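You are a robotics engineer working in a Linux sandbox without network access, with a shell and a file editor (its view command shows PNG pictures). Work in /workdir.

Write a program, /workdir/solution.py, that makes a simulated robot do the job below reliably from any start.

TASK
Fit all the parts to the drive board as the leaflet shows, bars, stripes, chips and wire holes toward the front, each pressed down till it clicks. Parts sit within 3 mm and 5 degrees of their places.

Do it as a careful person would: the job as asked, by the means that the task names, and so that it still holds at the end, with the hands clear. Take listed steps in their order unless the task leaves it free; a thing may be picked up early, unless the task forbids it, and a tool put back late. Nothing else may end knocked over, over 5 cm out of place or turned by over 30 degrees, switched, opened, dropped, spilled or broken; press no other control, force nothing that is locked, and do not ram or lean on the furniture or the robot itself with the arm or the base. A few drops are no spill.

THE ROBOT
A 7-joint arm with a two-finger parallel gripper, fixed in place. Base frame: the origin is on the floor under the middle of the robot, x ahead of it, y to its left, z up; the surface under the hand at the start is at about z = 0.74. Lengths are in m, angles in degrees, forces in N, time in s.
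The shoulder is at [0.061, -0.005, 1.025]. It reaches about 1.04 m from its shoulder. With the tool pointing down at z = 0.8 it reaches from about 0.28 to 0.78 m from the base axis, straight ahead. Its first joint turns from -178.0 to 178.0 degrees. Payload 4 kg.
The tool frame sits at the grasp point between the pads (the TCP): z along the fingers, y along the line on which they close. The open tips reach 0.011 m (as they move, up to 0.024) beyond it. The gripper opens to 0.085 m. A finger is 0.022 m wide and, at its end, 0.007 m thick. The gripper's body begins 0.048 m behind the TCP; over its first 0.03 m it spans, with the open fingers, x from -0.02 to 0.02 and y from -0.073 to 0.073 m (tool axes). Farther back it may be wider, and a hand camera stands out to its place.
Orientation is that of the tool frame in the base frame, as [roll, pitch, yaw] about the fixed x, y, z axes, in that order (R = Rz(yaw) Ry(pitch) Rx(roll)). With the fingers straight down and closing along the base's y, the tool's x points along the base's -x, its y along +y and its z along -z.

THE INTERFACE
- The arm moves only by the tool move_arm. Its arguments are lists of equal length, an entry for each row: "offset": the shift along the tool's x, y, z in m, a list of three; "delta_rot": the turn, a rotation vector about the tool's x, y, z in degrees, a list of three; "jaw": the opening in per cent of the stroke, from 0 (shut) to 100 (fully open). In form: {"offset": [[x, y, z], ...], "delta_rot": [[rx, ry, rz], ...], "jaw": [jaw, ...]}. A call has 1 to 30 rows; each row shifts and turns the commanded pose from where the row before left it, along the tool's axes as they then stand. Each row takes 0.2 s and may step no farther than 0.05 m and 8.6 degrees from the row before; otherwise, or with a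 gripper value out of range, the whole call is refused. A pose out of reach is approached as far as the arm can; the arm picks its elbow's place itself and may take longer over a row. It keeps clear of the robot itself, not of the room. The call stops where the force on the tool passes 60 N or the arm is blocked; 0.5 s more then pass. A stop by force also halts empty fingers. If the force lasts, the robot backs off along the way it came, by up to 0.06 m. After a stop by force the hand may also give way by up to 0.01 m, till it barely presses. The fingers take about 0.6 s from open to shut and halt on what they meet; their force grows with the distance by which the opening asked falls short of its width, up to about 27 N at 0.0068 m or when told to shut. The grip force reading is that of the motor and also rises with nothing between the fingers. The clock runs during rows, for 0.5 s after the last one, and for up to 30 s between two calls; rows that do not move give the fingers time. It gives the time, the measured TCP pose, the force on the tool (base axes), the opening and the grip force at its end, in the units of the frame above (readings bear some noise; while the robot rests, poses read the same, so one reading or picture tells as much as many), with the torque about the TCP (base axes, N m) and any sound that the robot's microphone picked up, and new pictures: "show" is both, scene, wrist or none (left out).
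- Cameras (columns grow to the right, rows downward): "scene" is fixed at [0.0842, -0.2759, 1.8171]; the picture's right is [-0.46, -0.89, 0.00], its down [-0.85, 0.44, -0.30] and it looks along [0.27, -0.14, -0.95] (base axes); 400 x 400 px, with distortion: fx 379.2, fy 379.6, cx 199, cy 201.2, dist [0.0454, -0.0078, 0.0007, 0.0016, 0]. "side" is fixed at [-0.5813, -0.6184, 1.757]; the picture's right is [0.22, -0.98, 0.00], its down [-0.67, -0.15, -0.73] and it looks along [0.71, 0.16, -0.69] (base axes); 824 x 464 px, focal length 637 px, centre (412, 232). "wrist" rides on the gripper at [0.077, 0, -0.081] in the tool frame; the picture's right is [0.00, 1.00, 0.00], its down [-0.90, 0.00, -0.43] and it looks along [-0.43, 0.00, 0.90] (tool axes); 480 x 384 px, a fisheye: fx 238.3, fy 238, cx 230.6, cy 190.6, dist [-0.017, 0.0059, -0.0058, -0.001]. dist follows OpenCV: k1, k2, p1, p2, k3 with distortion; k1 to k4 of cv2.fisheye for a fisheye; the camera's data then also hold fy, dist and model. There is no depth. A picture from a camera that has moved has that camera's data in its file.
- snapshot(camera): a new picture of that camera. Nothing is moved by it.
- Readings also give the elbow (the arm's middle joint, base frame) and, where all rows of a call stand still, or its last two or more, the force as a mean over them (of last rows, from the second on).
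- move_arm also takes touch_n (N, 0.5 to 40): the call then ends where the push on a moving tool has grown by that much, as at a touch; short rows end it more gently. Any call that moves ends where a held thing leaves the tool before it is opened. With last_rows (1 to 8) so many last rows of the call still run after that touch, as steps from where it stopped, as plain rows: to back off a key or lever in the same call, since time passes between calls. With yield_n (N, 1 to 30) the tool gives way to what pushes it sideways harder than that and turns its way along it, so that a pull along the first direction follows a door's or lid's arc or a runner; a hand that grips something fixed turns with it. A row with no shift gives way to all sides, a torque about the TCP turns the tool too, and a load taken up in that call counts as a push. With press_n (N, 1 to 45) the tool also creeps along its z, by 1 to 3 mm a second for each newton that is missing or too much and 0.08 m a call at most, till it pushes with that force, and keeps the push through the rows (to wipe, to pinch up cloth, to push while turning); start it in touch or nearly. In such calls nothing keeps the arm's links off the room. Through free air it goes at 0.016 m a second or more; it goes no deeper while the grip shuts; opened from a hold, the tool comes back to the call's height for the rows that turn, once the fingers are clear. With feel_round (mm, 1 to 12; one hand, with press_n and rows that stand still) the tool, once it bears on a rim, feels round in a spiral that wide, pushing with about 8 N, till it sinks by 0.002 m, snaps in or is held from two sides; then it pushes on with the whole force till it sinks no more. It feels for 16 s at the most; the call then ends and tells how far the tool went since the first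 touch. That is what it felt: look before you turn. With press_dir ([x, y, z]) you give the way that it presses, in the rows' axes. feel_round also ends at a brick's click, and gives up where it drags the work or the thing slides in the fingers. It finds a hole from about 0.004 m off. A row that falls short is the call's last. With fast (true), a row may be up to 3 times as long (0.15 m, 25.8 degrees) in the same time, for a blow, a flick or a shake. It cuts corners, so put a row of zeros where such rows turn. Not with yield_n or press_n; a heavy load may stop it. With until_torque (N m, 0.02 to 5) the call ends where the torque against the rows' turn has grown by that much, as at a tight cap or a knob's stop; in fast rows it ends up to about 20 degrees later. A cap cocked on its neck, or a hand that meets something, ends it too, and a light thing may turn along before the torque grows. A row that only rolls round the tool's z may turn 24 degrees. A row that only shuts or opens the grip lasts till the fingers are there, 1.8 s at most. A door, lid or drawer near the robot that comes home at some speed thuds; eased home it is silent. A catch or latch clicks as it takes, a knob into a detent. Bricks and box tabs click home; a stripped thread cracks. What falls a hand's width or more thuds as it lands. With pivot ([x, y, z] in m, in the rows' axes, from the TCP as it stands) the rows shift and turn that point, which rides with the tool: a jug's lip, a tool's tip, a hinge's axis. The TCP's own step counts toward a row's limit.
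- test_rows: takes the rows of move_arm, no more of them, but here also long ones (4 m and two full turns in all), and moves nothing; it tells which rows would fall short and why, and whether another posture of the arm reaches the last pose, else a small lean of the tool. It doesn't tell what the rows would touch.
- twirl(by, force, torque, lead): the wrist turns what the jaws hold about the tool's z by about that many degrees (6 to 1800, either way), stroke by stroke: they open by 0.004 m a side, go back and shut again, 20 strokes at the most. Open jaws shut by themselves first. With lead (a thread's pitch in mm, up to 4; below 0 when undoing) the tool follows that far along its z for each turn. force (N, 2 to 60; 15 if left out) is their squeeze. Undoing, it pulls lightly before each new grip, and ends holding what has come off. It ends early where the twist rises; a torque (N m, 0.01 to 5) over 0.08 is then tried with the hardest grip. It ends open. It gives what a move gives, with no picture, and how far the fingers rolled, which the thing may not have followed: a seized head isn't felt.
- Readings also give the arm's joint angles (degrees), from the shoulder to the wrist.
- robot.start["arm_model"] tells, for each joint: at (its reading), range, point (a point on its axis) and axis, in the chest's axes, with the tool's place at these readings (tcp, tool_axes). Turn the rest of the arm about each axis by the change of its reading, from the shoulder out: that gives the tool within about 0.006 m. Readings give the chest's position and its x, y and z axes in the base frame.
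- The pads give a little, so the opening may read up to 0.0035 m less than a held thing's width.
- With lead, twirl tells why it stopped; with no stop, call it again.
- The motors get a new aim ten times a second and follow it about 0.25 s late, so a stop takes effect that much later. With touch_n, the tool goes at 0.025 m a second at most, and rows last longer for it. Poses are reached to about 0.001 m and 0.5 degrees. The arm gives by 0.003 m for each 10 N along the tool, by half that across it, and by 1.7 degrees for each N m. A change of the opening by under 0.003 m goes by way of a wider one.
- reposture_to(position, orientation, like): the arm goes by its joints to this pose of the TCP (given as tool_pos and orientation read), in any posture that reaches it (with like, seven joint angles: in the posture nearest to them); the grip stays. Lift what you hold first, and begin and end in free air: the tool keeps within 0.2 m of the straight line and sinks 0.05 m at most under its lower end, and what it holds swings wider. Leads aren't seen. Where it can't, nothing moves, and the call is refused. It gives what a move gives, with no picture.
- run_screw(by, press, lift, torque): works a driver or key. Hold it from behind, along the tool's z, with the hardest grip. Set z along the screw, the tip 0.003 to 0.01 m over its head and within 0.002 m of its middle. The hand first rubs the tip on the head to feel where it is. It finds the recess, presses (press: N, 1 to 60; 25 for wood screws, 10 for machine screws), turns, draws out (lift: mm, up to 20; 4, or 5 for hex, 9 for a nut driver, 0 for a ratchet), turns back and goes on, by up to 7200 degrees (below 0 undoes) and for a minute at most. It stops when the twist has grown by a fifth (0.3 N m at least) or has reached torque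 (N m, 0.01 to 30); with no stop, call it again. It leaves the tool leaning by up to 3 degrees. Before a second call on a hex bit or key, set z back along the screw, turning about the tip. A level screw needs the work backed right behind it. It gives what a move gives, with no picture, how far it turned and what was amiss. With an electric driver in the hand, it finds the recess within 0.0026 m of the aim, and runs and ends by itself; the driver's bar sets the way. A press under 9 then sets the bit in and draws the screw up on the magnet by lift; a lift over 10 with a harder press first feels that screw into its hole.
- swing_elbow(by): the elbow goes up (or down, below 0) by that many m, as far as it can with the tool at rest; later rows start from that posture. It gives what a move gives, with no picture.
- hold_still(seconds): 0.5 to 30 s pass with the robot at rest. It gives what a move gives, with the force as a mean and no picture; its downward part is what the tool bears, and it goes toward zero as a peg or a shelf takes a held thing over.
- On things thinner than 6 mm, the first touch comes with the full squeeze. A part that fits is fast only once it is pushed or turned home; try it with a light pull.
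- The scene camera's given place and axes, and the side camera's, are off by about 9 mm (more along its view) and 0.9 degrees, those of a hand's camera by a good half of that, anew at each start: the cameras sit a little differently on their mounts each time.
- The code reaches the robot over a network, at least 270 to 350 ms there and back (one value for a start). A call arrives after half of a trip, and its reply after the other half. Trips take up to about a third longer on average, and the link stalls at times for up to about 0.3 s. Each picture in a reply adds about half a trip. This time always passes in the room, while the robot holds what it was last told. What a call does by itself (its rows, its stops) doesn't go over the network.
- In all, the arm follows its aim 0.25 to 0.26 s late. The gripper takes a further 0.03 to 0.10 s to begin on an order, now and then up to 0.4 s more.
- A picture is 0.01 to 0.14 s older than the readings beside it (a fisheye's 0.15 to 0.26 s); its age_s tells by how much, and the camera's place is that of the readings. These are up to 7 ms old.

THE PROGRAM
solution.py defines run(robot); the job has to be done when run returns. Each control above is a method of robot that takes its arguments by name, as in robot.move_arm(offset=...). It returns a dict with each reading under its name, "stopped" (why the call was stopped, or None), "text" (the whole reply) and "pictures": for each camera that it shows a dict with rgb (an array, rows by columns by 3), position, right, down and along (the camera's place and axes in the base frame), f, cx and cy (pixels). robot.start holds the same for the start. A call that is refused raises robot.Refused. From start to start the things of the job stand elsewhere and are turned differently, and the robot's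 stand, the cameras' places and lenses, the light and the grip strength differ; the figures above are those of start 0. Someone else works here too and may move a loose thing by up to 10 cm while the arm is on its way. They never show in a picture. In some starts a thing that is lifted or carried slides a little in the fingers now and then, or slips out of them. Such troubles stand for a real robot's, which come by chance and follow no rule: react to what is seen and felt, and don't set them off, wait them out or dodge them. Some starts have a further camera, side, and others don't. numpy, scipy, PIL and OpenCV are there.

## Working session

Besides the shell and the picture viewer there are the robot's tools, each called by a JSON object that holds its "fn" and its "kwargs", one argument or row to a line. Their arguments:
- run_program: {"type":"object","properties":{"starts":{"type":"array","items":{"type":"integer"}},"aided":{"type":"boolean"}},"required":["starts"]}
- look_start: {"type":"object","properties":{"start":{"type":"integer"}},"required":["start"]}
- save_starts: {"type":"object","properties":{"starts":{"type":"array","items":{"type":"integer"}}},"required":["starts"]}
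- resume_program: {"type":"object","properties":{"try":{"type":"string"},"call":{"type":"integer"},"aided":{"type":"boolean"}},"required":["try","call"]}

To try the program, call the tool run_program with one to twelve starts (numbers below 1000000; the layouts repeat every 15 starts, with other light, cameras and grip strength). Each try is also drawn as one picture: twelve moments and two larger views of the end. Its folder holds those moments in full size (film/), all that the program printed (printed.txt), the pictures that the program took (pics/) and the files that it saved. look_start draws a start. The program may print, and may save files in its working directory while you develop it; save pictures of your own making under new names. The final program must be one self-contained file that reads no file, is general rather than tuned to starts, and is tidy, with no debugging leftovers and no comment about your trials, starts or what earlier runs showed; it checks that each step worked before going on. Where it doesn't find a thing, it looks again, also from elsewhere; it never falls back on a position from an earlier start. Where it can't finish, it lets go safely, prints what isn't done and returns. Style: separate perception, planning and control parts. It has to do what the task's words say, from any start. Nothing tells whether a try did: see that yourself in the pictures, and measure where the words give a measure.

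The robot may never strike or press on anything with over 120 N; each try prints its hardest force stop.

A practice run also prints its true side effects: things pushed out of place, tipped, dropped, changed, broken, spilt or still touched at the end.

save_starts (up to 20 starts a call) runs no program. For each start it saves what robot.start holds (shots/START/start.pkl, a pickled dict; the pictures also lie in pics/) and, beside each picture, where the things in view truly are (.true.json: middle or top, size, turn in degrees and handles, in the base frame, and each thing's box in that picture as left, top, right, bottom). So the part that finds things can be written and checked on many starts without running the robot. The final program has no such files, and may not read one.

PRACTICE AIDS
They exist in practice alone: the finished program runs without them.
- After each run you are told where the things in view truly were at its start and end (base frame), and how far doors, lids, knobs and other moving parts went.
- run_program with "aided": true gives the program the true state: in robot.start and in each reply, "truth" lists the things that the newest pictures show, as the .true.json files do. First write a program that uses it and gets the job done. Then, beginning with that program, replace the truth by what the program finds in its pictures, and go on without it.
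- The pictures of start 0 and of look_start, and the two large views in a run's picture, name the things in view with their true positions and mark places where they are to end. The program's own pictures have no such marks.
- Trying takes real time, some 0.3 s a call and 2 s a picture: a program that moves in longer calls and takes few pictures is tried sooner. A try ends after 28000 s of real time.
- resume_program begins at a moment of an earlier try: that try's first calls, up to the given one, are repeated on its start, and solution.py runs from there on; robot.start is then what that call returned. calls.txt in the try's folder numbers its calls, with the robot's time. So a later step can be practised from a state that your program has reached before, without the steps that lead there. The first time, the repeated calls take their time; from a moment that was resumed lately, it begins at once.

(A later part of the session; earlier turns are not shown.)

View /workdir/runs/002_start3/pics/000_side.png

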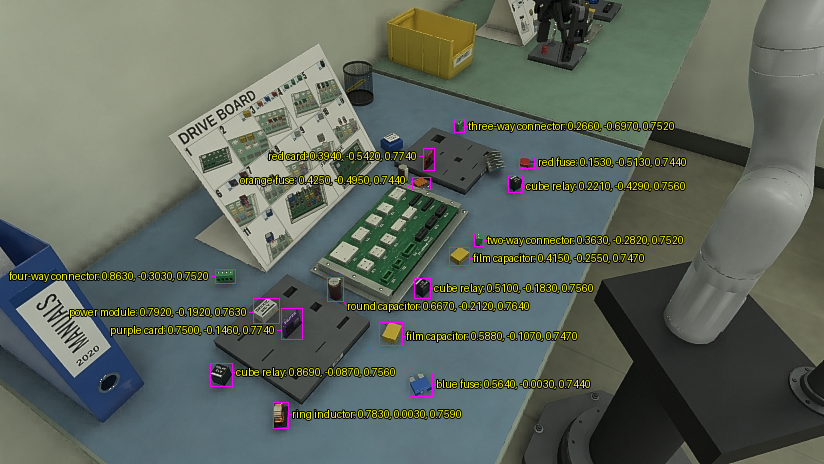

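View /workdir/v/allwrist.png

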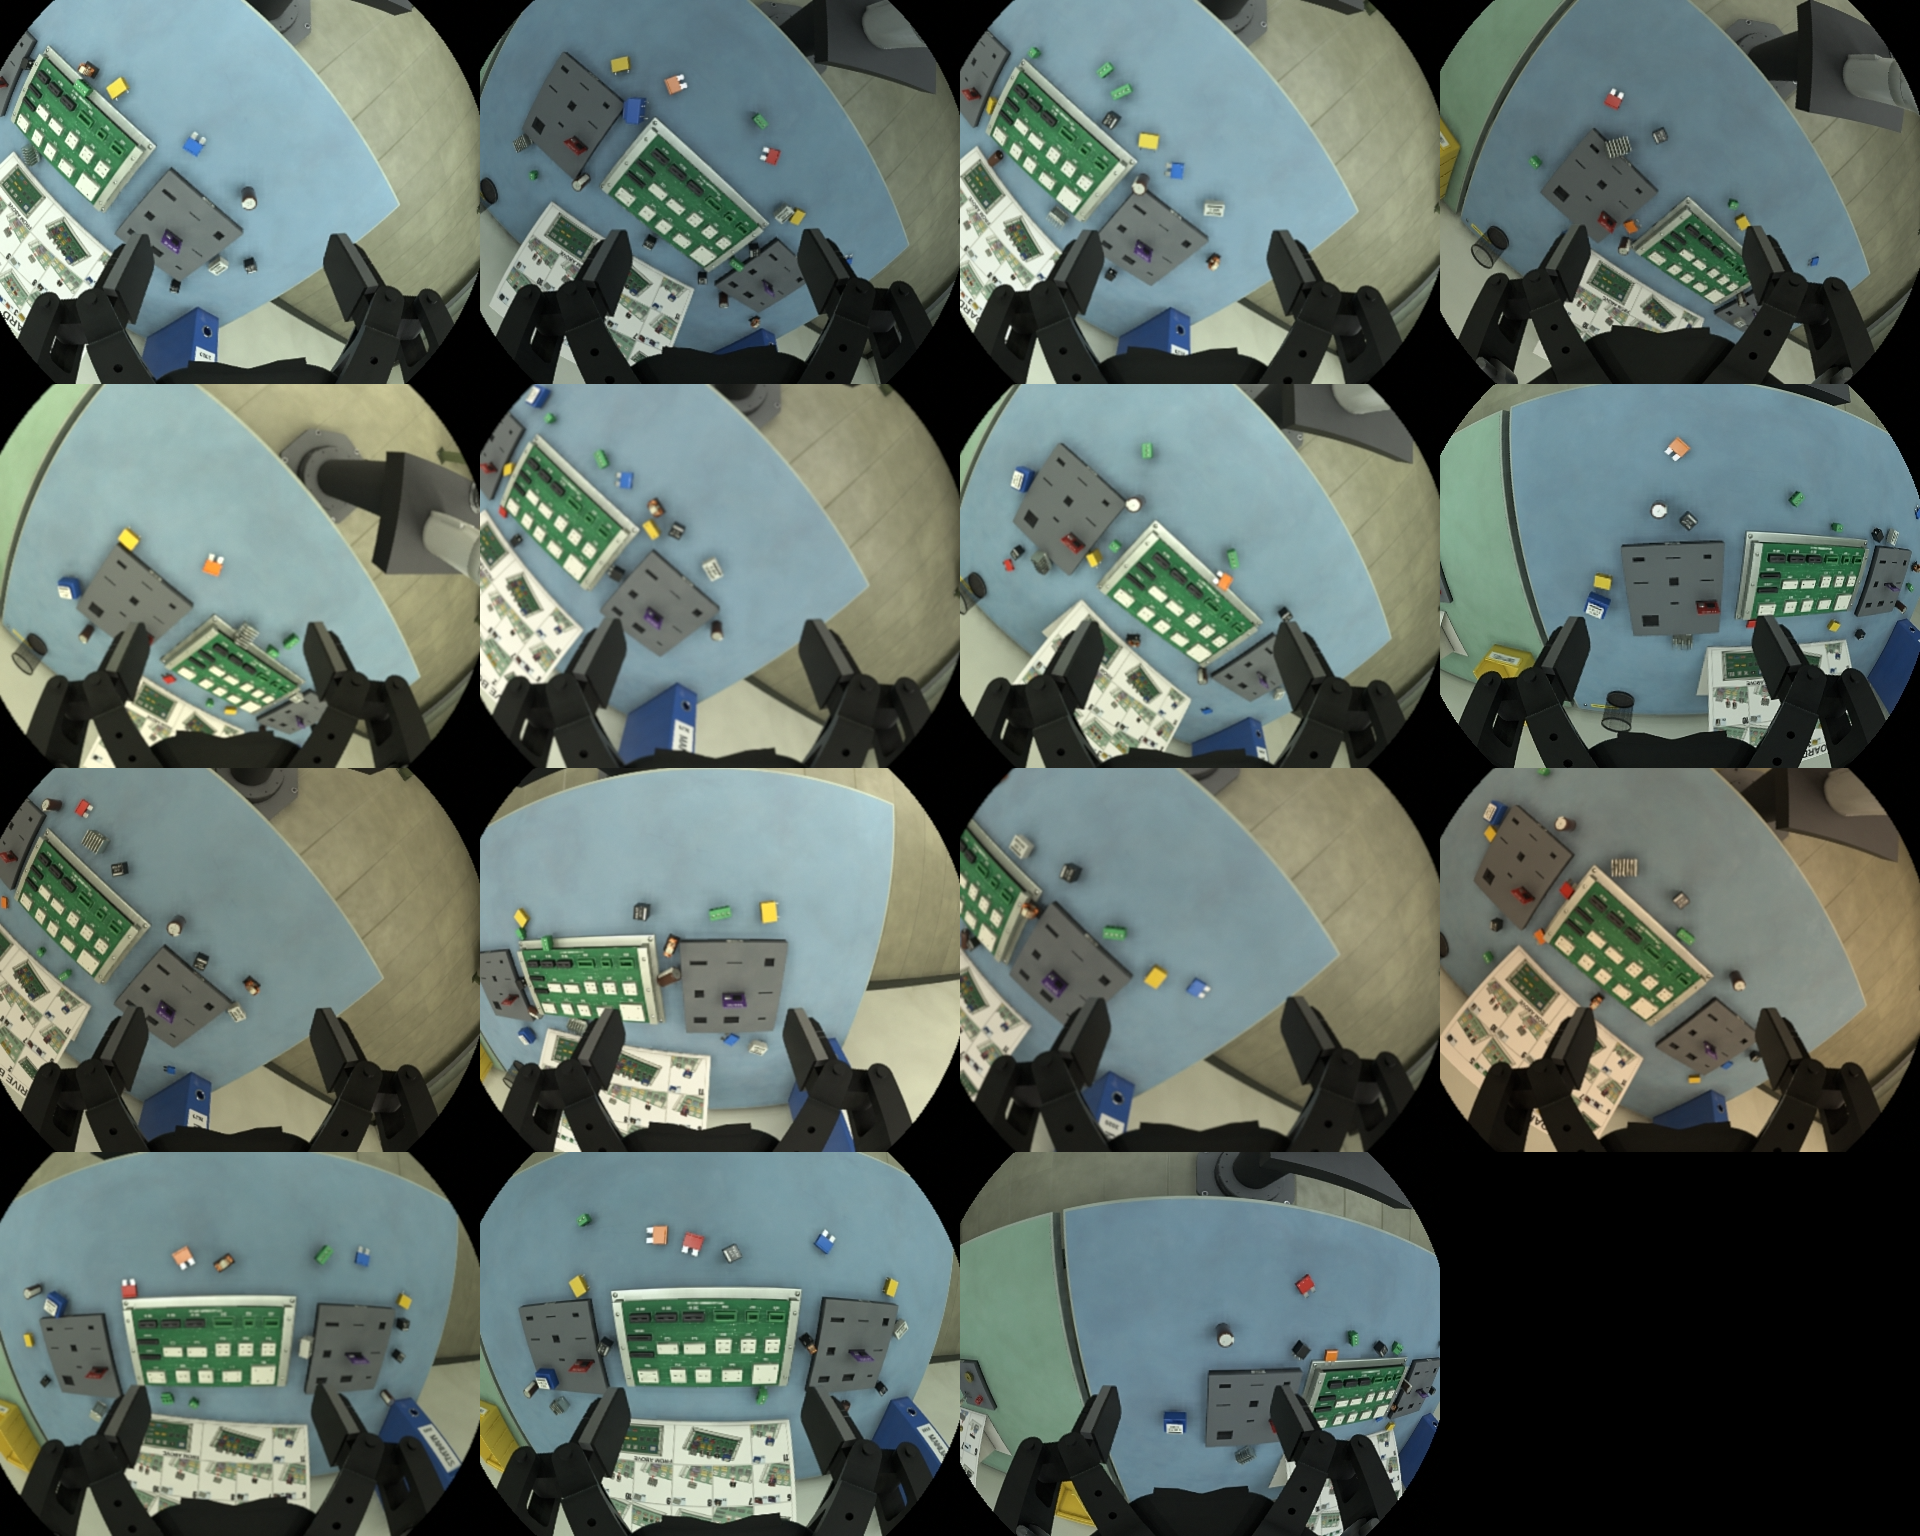

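```bash
cd /workdir; mkdir -p dev; cat > dev/base.py <<'EOF'
import numpy as np, cv2, pickle
from scipy.spatial.transform import Rotation as Rot
def rpy(o): return Rot.from_euler('xyz',o,degrees=True).as_matrix()
def Rz(a): return Rot.from_euler('z',a,degrees=True).as_matrix()
def Rx(a): return Rot.from_euler('x',a,degrees=True).as_matrix()
def Ry(a): return Rot.from_euler('y',a,degrees=True).as_matrix()
DOWN=np.diag([-1.,1,-1])
CAMP=np.array([0.077,0,-0.081]); CAMR=np.array([[0,1,0],[-0.903,0,-0.43],[-0.43,0,0.903]]).T
class Arm:
    def __init__(s,robot):
        s.r=robot; s.last=robot.start; s.p=np.array(s.last['tool_pos']); s.R=rpy(s.last['orientation']); s.jaw=100; s.log=[]
    def rows(s,p,R,step=0.045,rstep=8,p0=None,R0=None):
        p0=s.p if p0 is None else p0; R0=s.R if R0 is None else R0
        rv=Rot.from_matrix(R0.T@R).as_rotvec(degrees=True)
        n=max(1,int(np.ceil(max(np.linalg.norm(p-p0)/step,np.linalg.norm(rv)/rstep))))
        off=[];dr=[];Rc=R0
        for i in range(n):
            off.append((Rc.T@(p-p0)/n).tolist()); dr.append((rv/n).tolist())
            Rc=Rc@Rot.from_rotvec(rv/n,degrees=True).as_matrix()
        return off,dr
    def go(s,p,R=None,jaw=None,show=None,step=0.045,rest=0,**kw):
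        p=np.array(p,float); R=s.R if R is None else R
        if jaw is not None: s.jaw=jaw
        off,dr=s.rows(p,R,step)
        off+=[[0,0,0]]*rest; dr+=[[0,0,0]]*rest
        while off:
            o,d=off[:30],dr[:30]; off,dr=off[30:],dr[30:]
            a=dict(kw)
            if show and not off: a['show']=show
            s.last=s.r.move_arm(offset=o,delta_rot=d,jaw=[s.jaw]*len(o),**a)
        s.p,s.R=p,R
        q=np.array(s.last['tool_pos']); e=np.linalg.norm(q-p)
        print('go',np.round(p,4),'err',np.round((q-p)*1000,1),'rot',np.round(Rot.from_matrix(R.T@rpy(s.last['orientation'])).as_rotvec(degrees=True),2),'F',s.last['force'],'w',s.last['grip_width'],s.last['stopped'],s.last['joint angles'])
        if s.last['stopped'] or e>0.004:
            s.p=q; s.R=rpy(s.last['orientation'])
        if show: s.log.append(s.last)
        return s.last
    def cam(s,c,Rt,**kw):
        return s.go(np.array(c)-Rt@CAMP,Rt,show='wrist',rest=1,**kw)
    def save(s,name='log.pkl'):
        pickle.dump(s.log,open(name,'wb'))
EOF
cat > dev/ex1.py <<'EOF'
def run(robot):
    a=Arm(robot)
    print(robot.start.get('truth'))
    # board centre approx (0.56,0.11)
    Rv=DOWN@Ry(25.5)
    print(Rv@CAMR)
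    for c in [(0.54,0.11,1.05),(0.54,0.11,0.97),(0.52,0.02,0.9),(0.52,0.11,0.9),(0.52,0.2,0.9),(0.60,0.2,0.9),(0.60,0.11,0.9),(0.60,0.02,0.9)]:
        a.cam(c,Rv)
    print(a.last['text'])
    a.cam((0.55,0.11,1.05),Rv)
    Rl=DOWN@Ry(25.5+50)
    a.cam((0.60,0.15,1.03),Rl)
    a.save()
EOF
cat dev/base.py dev/ex1.py > solution.py
python3 - <<'EOF'
import pickle,numpy as np,cv2
d=pickle.load(open('/workdir/shots/12/start.pkl','rb'))
c=d['pictures']['scene']
def bp(u,v,z):
    K=np.array([[c['f'],0,c['cx']],[0,c['fy'],c['cy']],[0,0,1]])
    x,y=cv2.undistortPoints(np.array([[[u,v]]],float),K,c['dist']).ravel()
    r=x*c['right']+y*c['down']+c['along']
    return c['position']+r*(z-c['position'][2])/r[2]
for uv in [(212,229),(172,292),(298,274),(173,360),(331,335),(160,210),(252,190),(268,243),(172,267)]:
    print(uv,bp(*uv,0.75))
EOF
python3 -c "
import sys; sys.path.insert(0,'/workdir/dev')
from base import *
print(DOWN@Ry(25.5)@CAMR); print(DOWN@Ry(-25.5)@CAMR)"
```

```text
(212, 229) [0.547051   0.10441715 0.75      ]
(172, 292) [ 0.70766384 -0.07396512  0.75      ]
(298, 274) [0.75974117 0.33225891 0.75      ]
(173, 360) [ 0.90920244 -0.12412818  0.75      ]
(331, 335) [0.96665825 0.37505042 0.75      ]
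(160, 210) [ 0.44107674 -0.04422373  0.75      ]
(252, 190) [0.45738239 0.26735223 0.75      ]
(268, 243) [0.6392533  0.26807377 0.75      ]
(172, 267) [ 0.63119387 -0.05368674  0.75      ]
[[ 0.00000000e+00  1.00015428e+00 -6.39848147e-04]
 [ 1.00000000e+00  0.00000000e+00  0.00000000e+00]
 [ 0.00000000e+00 -6.39848147e-04 -1.00015428e+00]]
[[ 0.          0.62991474  0.77686319]
 [ 1.          0.          0.        ]
 [ 0.          0.77686319 -0.62991474]]
```

```bash
cd /workdir; cat > dev/ex1.py <<'EOF'
def run(robot):
    a=Arm(robot)
    print(robot.start.get('truth'))
    Rv=DOWN@Ry(25.5)
    for c in [(0.54,0.11,1.05),(0.54,0.11,0.97),(0.50,0.02,0.92),(0.50,0.11,0.92),(0.50,0.2,0.92),(0.58,0.2,0.92),(0.58,0.11,0.92),(0.58,0.02,0.92)]:
        a.cam(c,Rv)
    print(a.last['text'])
    a.cam((0.50,0.11,1.05),Rv)
    Rl=DOWN@Ry(-30)
    a.cam((0.55,0.13,1.03),Rl)
    for z,x in [(1.04,0.66),(0.97,0.62),(0.90,0.60)]:
      for y in [0.0,0.09,0.18,0.27]:
        a.cam((x,y,z),Rl)
    a.save()
EOF
cat dev/base.py dev/ex1.py > solution.py
```

```text
(no output)
```

{"fn": "run_program", "kwargs": {
  "starts": [12],
  "aided": true
}}

```text
start 12: the program ran to its end; ended at 45 s after 22 calls; force stops 0; side effects: none; picture: runs/003_start12/film.png
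truly, at the start (base frame, m): film capacitor middle [0.54, -0.359, 0.747], turned -3.0 degrees; film capacitor middle [0.454, 0.498, 0.747], turned 72.0 degrees; red fuse middle [0.443, -0.051, 0.744], turned 90.0 degrees; blue fuse middle [0.379, 0.376, 0.744], turned 82.0 degrees; orange fuse middle [0.397, 0.055, 0.744], turned -63.0 degrees; three-way connector middle [0.683, -0.005, 0.747], turned -82.0 degrees; two-way connector middle [0.689, 0.054, 0.752], turned -131.0 degrees; four-way connector middle [0.385, 0.289, 0.752], turned 143.0 degrees; cube relay middle [0.505, 0.499, 0.756], turned 95.0 degrees; cube relay middle [0.657, -0.348, 0.751], turned 125.0 degrees; cube relay middle [0.582, 0.512, 0.756], turned -116.0 degrees; red card middle [0.605, -0.144, 0.774], turned -90.0 degrees; purple card middle [0.573, 0.38, 0.774], turned -90.0 degrees; ring inductor middle [0.406, 0.121, 0.759], turned 125.0 degrees; power module middle [0.558, 0.273, 0.753], turned 180.0 degrees; round capacitor middle [0.694, 0.516, 0.764], turned -22.0 degrees
truly, at the end (base frame, m): film capacitor middle [0.54, -0.359, 0.747], turned -3.0 degrees; film capacitor middle [0.454, 0.498, 0.747], turned 72.0 degrees; red fuse middle [0.443, -0.051, 0.744], turned 90.0 degrees; blue fuse middle [0.379, 0.376, 0.744], turned 82.0 degrees; orange fuse middle [0.397, 0.055, 0.744], turned -63.0 degrees; three-way connector middle [0.683, -0.005, 0.747], turned -82.0 degrees; two-way connector middle [0.689, 0.054, 0.752], turned -131.0 degrees; four-way connector middle [0.385, 0.289, 0.752], turned 143.0 degrees; cube relay middle [0.505, 0.499, 0.756], turned 95.0 degrees; cube relay middle [0.657, -0.348, 0.751], turned 125.0 degrees; cube relay middle [0.582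, 0.512, 0.756], turned -116.0 degrees; red card middle [0.605, -0.144, 0.774], turned -90.0 degrees; purple card middle [0.573, 0.38, 0.774], turned -90.0 degrees; ring inductor middle [0.406, 0.121, 0.759], turned 125.0 degrees; power module middle [0.558, 0.273, 0.753], turned 180.0 degrees; round capacitor middle [0.694, 0.516, 0.764], turned -22.0 degrees
0.0194, 0.8129]
orientation: [-179.9, -25.5, 179.8]
force: [-0.4, -1.2, 1.0]
wrist_torque: [0.0, -0.02, -0.01]
grip_width: 0.0852
gripper_force: 0.0
joint angles: [-9.8, 73.3, -45.1, 38.6, 36.4, 103.1, 162.7]
elbow: [0.4563, -0.0743, 1.152]
joints allow a turn about the tool's z of: [360.0, -10.0]
chest position: [-0.0, -0.0, 1.0247]
chest axes: [[1.0, -0.0001, 0.0], [0.0001, 1.0, 0.0], [0.0, 0.0, 1.0]]
go [0.5346 0.11   0.9437] err [-1.8  1.9 -2.7] rot [0.11 0.   0.18] F [0.1, 0.7, 0.0] w 0.0852 None [-8.2, 56.6, -50.1, 56.3, 26.9, 103.6, 147.2]
go [0.6572 0.13   0.9984] err [ 0.8 -0.8 -0.6] rot [-0.2  -0.1  -0.17] F [0.0, -0.3, 0.2] w 0.0852 None [-14.1, 33.5, -48.5, 90.0, 51.9, 47.2, 126.8]
go [0.7672 0.     1.0084] err [0.1 0.7 0.4] rot [ 0.   -0.1   0.17] F [0.3, 0.0, 0.1] w 0.0852 None [-23.7, 45.5, -50.8, 68.2, 48.1, 53.7, 151.1]
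go [0.7672 0.09   1.0084] err [ 0.8 -0.1  0.3] rot [ 0.   -0.1   0.17] F [-0.1, -0.2, -0.8] w 0.0852 None [-12.7, 45.4, -47.4, 66.3, 49.9, 55.6, 142.7]
go [0.7672 0.18   1.0084] err [-1.6  0.1  0.4] rot [-0.05 -0.    0.09] F [-0.1, 0.8, -0.7] w 0.0852 None [-1.5, 47.5, -45.6, 61.1, 52.7, 59.9, 135.5]
go [0.7672 0.27   1.0084] err [ 0.2 -0.4  0.6] rot [ 0.   -0.1   0.17] F [0.8, 0.1, 0.2] w 0.0852 None [10.8, 51.8, -42.5, 50.1, 53.7, 65.7, 132.5]
go [0.7272 0.     0.9384] err [ 0.9 -0.  -0.7] rot [-0.05 -0.1   0.09] F [-0.8, -0.3, -0.2] w 0.0852 None [-25.9, 44.1, -46.5, 84.4, 53.6, 40.3, 141.1]
go [0.7272 0.09   0.9384] err [-1.3  1.6  0. ] rot [-0.05 -0.1   0.09] F [0.8, -0.6, -0.7] w 0.0852 None [-14.3, 43.8, -44.2, 83.2, 56.7, 43.3, 130.2]
go [0.7272 0.18   0.9384] err [-0.3  0.  -0.9] rot [ 0.   -0.    0.17] F [-1.3, -0.5, -0.1] w 0.0852 None [-2.3, 45.8, -41.4, 77.7, 57.6, 47.8, 123.3]
go [0.7272 0.27   0.9384] err [ 0.4  0.6 -1.2] rot [-0.05 -0.1   0.09] F [-0.3, 0.1, -0.7] w 0.0852 None [9.4, 49.7, -39.2, 68.5, 57.8, 53.8, 119.4]
go [0.7072 0.     0.8684] err [-0.6 -0.1  1.3] rot [ 0.   -0.1   0.17] F [0.1, -0.3, -0.2] w 0.0852 None [-23.6, 45.6, -39.3, 93.6, 63.0, 29.5, 129.4]
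go [0.7072 0.09   0.8684] err [1.  1.6 2.4] rot [ 0.05 -0.1   0.09] F [-0.4, -0.3, 1.0] w 0.0852 None [-10.9, 45.4, -36.0, 91.5, 64.3, 32.8, 119.2]
go [0.7072 0.18   0.8684] err [ 1.9 -1.3  1.6] rot [ 0.   -0.1   0.17] F [0.5, -0.6, -0.4] w 0.0852 None [-0.3, 47.8, -35.6, 86.3, 65.2, 38.6, 112.2]
go [0.7072 0.27   0.8684] err [ 0.8 -1.9 -0.6] rot [-0.05 -0.    0.09] F [0.3, -0.1, 0.2] w 0.0852 None [10.5, 51.5, -34.6, 77.8, 63.9, 44.9, 108.9]
```

```bash
cd /workdir; ls runs/003_start12 runs/003_start12/*/; head -c 5000 runs/003_start12/printed.txt; cat runs/003_start12/calls.txt | head
```

```text
runs/003_start12:
calls.txt
film
film.png
log.pkl
pics
printed.txt
solution.py

runs/003_start12/film/:
00_0s.png
01_5s.png
02_5s.png
03_11s.png
04_17s.png
05_24s.png
06_24s.png
07_31s.png
08_36s.png
09_43s.png
10_43s.png
11_45s.png

runs/003_start12/pics/:
000_scene.json
000_scene.png
000_side.json
000_side.png
000_wrist.json
000_wrist.png
001_wrist.json
001_wrist.png
002_wrist.json
002_wrist.png
003_wrist.json
003_wrist.png
005_wrist.json
005_wrist.png
006_wrist.json
006_wrist.png
007_wrist.json
007_wrist.png
009_wrist.json
009_wrist.png
010_wrist.json
010_wrist.png
011_wrist.json
011_wrist.png
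013_wrist.json
013_wrist.png
014_wrist.json
014_wrist.png
015_wrist.json
015_wrist.png
017_wrist.json
017_wrist.png
018_wrist.json
018_wrist.png
019_wrist.json
019_wrist.png
021_wrist.json
021_wrist.png
022_wrist.json
022_wrist.png
023_wrist.json
023_wrist.png
025_wrist.json
025_wrist.png
026_wrist.json
026_wrist.png
027_wrist.json
027_wrist.png
029_wrist.json
029_wrist.png
[{'name': 'film capacitor', 'centre': [0.54, -0.359, 0.747], 'size': [0.032, 0.015, 0.031], 'yaw': -3.0, 'tilt': 90, 'foot_top_z': [0.74, 0.755]}, {'name': 'film capacitor', 'centre': [0.454, 0.498, 0.747], 'size': [0.032, 0.015, 0.031], 'yaw': 72.0, 'tilt': 90, 'foot_top_z': [0.74, 0.755]}, {'name': 'red fuse', 'centre': [0.443, -0.051, 0.744], 'size': [0.029, 0.009, 0.033], 'yaw': 90.0, 'tilt': 88, 'foot_top_z': [0.739, 0.749]}, {'name': 'blue fuse', 'centre': [0.379, 0.376, 0.744], 'size': [0.029, 0.009, 0.033], 'yaw': 82.0, 'tilt': 88, 'foot_top_z': [0.739, 0.749]}, {'name': 'orange fuse', 'centre': [0.397, 0.055, 0.744], 'size': [0.029, 0.009, 0.033], 'yaw': -63.0, 'tilt': 88, 'foot_top_z': [0.739, 0.749]}, {'name': 'three-way connector', 'centre': [0.683, -0.005, 0.747], 'size': [0.025, 0.015, 0.025], 'yaw': -82.0, 'tilt': 90, 'foot_top_z': [0.74, 0.755]}, {'name': 'two-way connector', 'centre': [0.689, 0.054, 0.752], 'size': [0.017, 0.015, 0.025], 'yaw': -131.0, 'tilt': 0, 'foot_top_z': [0.74, 0.765]}, {'name': 'four-way connector', 'centre': [0.385, 0.289, 0.752], 'size': [0.032, 0.015, 0.025], 'yaw': 143.0, 'tilt': 0, 'foot_top_z': [0.74, 0.765]}, {'name': 'cube relay', 'centre': [0.505, 0.499, 0.756], 'size': [0.022, 0.022, 0.031], 'yaw': 95.0, 'tilt': 0, 'foot_top_z': [0.74, 0.771]}, {'name': 'cube relay', 'centre': [0.657, -0.348, 0.751], 'size': [0.022, 0.022, 0.031], 'yaw': 125.0, 'tilt':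 90, 'foot_top_z': [0.74, 0.762]}, {'name': 'cube relay', 'centre': [0.582, 0.512, 0.756], 'size': [0.022, 0.022, 0.031], 'yaw': -116.0, 'tilt': 0, 'foot_top_z': [0.74, 0.771]}, {'name': 'red card', 'centre': [0.605, -0.144, 0.774], 'size': [0.04, 0.007, 0.047], 'yaw': -90.0, 'tilt': 0, 'foot_top_z': [0.751, 0.798]}, {'name': 'purple card', 'centre': [0.573, 0.38, 0.774], 'size': [0.04, 0.007, 0.047], 'yaw': -90.0, 'tilt': 0, 'foot_top_z': [0.751, 0.798]}, {'name': 'ring inductor', 'centre': [0.406, 0.121, 0.759], 'size': [0.032, 0.02, 0.039], 'yaw': 125.0, 'tilt': 0, 'foot_top_z': [0.74, 0.779]}, {'name': 'power module', 'centre': [0.558, 0.273, 0.753], 'size': [0.036, 0.024, 0.025], 'yaw': 180.0, 'tilt': 51, 'foot_top_z': [0.736, 0.77]}, {'name': 'round capacitor', 'centre': [0.694, 0.516, 0.764], 'size': [0.025, 0.025, 0.047], 'yaw': -22.0, 'tilt': 0, 'foot_top_z': [0.74, 0.787]}]
go [0.5746 0.11   0.9437] err [ 0.9 -1.1 -0.9] rot [0.01 0.2  0.18] F [0.0, -0.1, 0.4] w 0.0852 None [-3.8, 62.2, -49.1, 40.8, 30.3, 111.6, 152.0]
go [0.5746 0.11   0.8637] err [-0.3 -1.7 -0.9] rot [0.11 0.1  0.18] F [-0.7, -0.4, -0.6] w 0.0852 None [-5.7, 66.1, -47.8, 49.0, 31.4, 101.1, 150.8]
go [0.5346 0.02   0.8137] err [-0.2 -2.4  1.6] rot [0.01 0.   0.18] F [-0.9, 0.6, 0.9] w 0.0852 None [-18.9, 64.5, -48.4, 66.9, 34.8, 90.2, 153.0]
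go [0.5346 0.11   0.8137] err [-0.4 -0.6 -0.2] rot [0.11 0.1  0.18] F [0.2, 0.3, 0.8] w 0.0852 None [-9.6, 65.7, -48.6, 64.2, 32.2, 89.7, 145.8]
go [0.5346 0.2    0.8137] err [-0.8 -0.8  0.1] rot [0.11 0.1  0.18] F [-0.6, -0.9, 0.2] w 0.0852 None [0.4, 67.9, -48.4, 57.4, 30.1, 91.2, 140.4]
go [0.6146 0.2    0.8137] err [-0.5 -0.1 -0.4] rot [0.01 0.1  0.18] F [0.1, 1.0, -0.9] w 0.0852 None [9.6, 78.4, -44.9, 22.6, 32.7, 108.4, 153.1]
go [0.6146 0.11   0.8137] err [ 0.4 -1.3  0.1] rot [0.01 0.   0.18] F [0.8, -0.1, -0.2] w 0.0852 None [-1.2, 74.3, -44.2, 34.8, 33.1, 103.7, 156.9]
go [0.6146 0.02   0.8137] err [ 0.7 -0.6 -0.8] rot [0.01 0.   0.18] F [-0.4, -1.2, 1.0] w 0.0852 None [-9.8, 73.3, -45.1, 38.6, 36.4, 103.1, 162.7]
t: 14.6
tool_pos: [0.6153, 0.0194, 0.8129]
orientation: [-179.9, -25.5, 179.8]
force: [-0.4, -1.2, 1.0]
wrist_torque: [0.0, -0.02, -0.01]
grip_width: 0.0852
gripper_force: 0.0
joint angles: [-9.8, 73.3, -45.1, 38.6, 36.4, 103.1, 162.7]
elbow: [0.4563, -0.0743, 1.152]
joints allow a turn about the tool's z of: [360.0, -10.0]
chest position: [-0.0, -0.0, 1.0247]
chest axes: [[1.0, -0.0001, 0.0], [0.0001, 1.0, 0.0], [0.0, 0.0, 1.0]]
go [0.5346 0.11   0.9437] err [-1.8  1.9 -2.7] rot [0.11 0.   0.18] F [0.1, 0.7, 0.0] w 0.0852 None [-8.2, 56.6, -50.1, 56.3, 26.9, 103.6, 147.2]
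go [0.6572 0.13   0.9984] err [ 0.8 -0.8 -0.6] rot [-0.2  -0.1  -0.17] F [0.0, -0.3, 0.2] w 0.0852 None [-14.1, 33.5, -48.5, 90.0, 51.9, 47.2, 126.8]
go [0.7672 0.     1.0084] err [0.1 0.7 0.4] rot [ 0.   -0.1   0.17] F [0.3, 0.0, 0.1] w 0.0852 None [-23.7, 45.5, -50.8, 68.2, 48.1, 53.7, 151.1]
go [0.7672 0.09   1.0084] err [ 0.8 -0.1  0.3] rot [ 0.   -0.1   0.17] F [-0.1, -0.2, -0.8] w 0.0852 None [-12.7, 45.4, -47.4, 66.3, 49.9, 55.6, 142.7]
go [0.7672 0.18   1.0084] err [-1.6  0.1  0.4] rot [-0.05 -0.    0.09] F [-0.1, 0.8, -0.7] w 0.0852 None [-1.5, 47.5, -45.6, 61.1, 52.7, 59.9, 135.5]
go [0.7672 0.27   1.0084] err [ 0.2 -0.4  0.6] rot [ 0.   -0.1   0.17] F [0.8, 0.1, 0.2] w 0.0852 None [10.8, 51.8, -42.5, 50.1, 53.7, 65.7, 132.5]
go [0.7272 0.     0.9384] err [ 0.9 -0.  -0.7] rot [-0.05 -0.1   0.09] F [-0.8, -0.3, -0.2] w 0.0852 None [-25.9, 44.1, -46.5, 84.4, 53.6, 40.3, 141.1]
go [0.7272 0.09   0.93841 1.8 s move_arm
2 3.5 s move_arm
3 5.4 s move_arm
4 7.2 s move_arm
5 9.0 s move_arm
6 10.9 s move_arm
7 12.7 s move_arm
8 14.6 s move_arm
9 16.6 s move_arm
10 19.2 s move_arm
```

View /workdir/runs/003_start12/film.png

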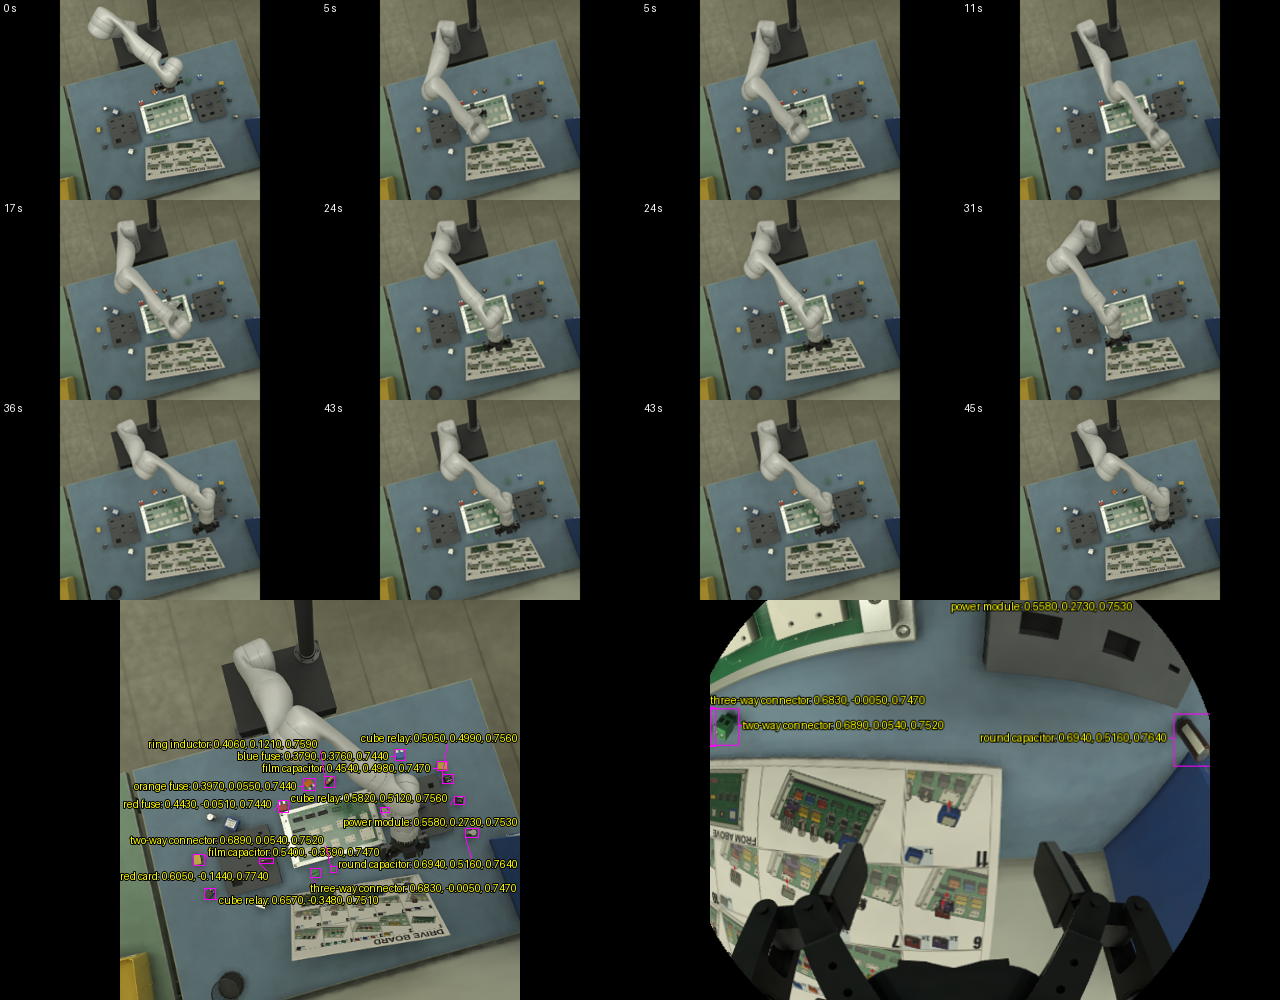

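```bash
cd /workdir; cat > dev/mont.py <<'EOF'
import sys,cv2,numpy as np,pickle
def mont(ims,n,out,k=1,rot=False):
    ims=[cv2.resize(i[::-1,::-1] if rot else i,None,fx=k,fy=k,interpolation=cv2.INTER_CUBIC) if k!=1 else (i[::-1,::-1] if rot else i) for i in ims]
    while len(ims)%n: ims.append(np.zeros_like(ims[0]))
    cv2.imwrite(out,np.vstack([np.hstack(ims[i:i+n]) for i in range(0,len(ims),n)])[...,::-1])
EOF
python3 -c "
import sys; sys.path.insert(0,'dev')
from mont import *
L=pickle.load(open('runs/003_start12/log.pkl','rb'))
I=[l['pictures']['wrist']['rgb'] for l in L]
mont(I[1:2]+I[3:4]+I[5:6]+I[7:8],2,'v/a.png',2,True)
mont(I[9:],4,'v/b.png',1,True)
print(L[0].keys())
"
```

```text
dict_keys(['stopped', 'text', 't', 'tool_pos', 'orientation', 'force', 'wrist_torque', 'grip_width', 'gripper_force', 'joint angles', 'elbow', "joints allow a turn about the tool's z of", 'chest position', 'chest axes', 'truth', 'pictures'])
```

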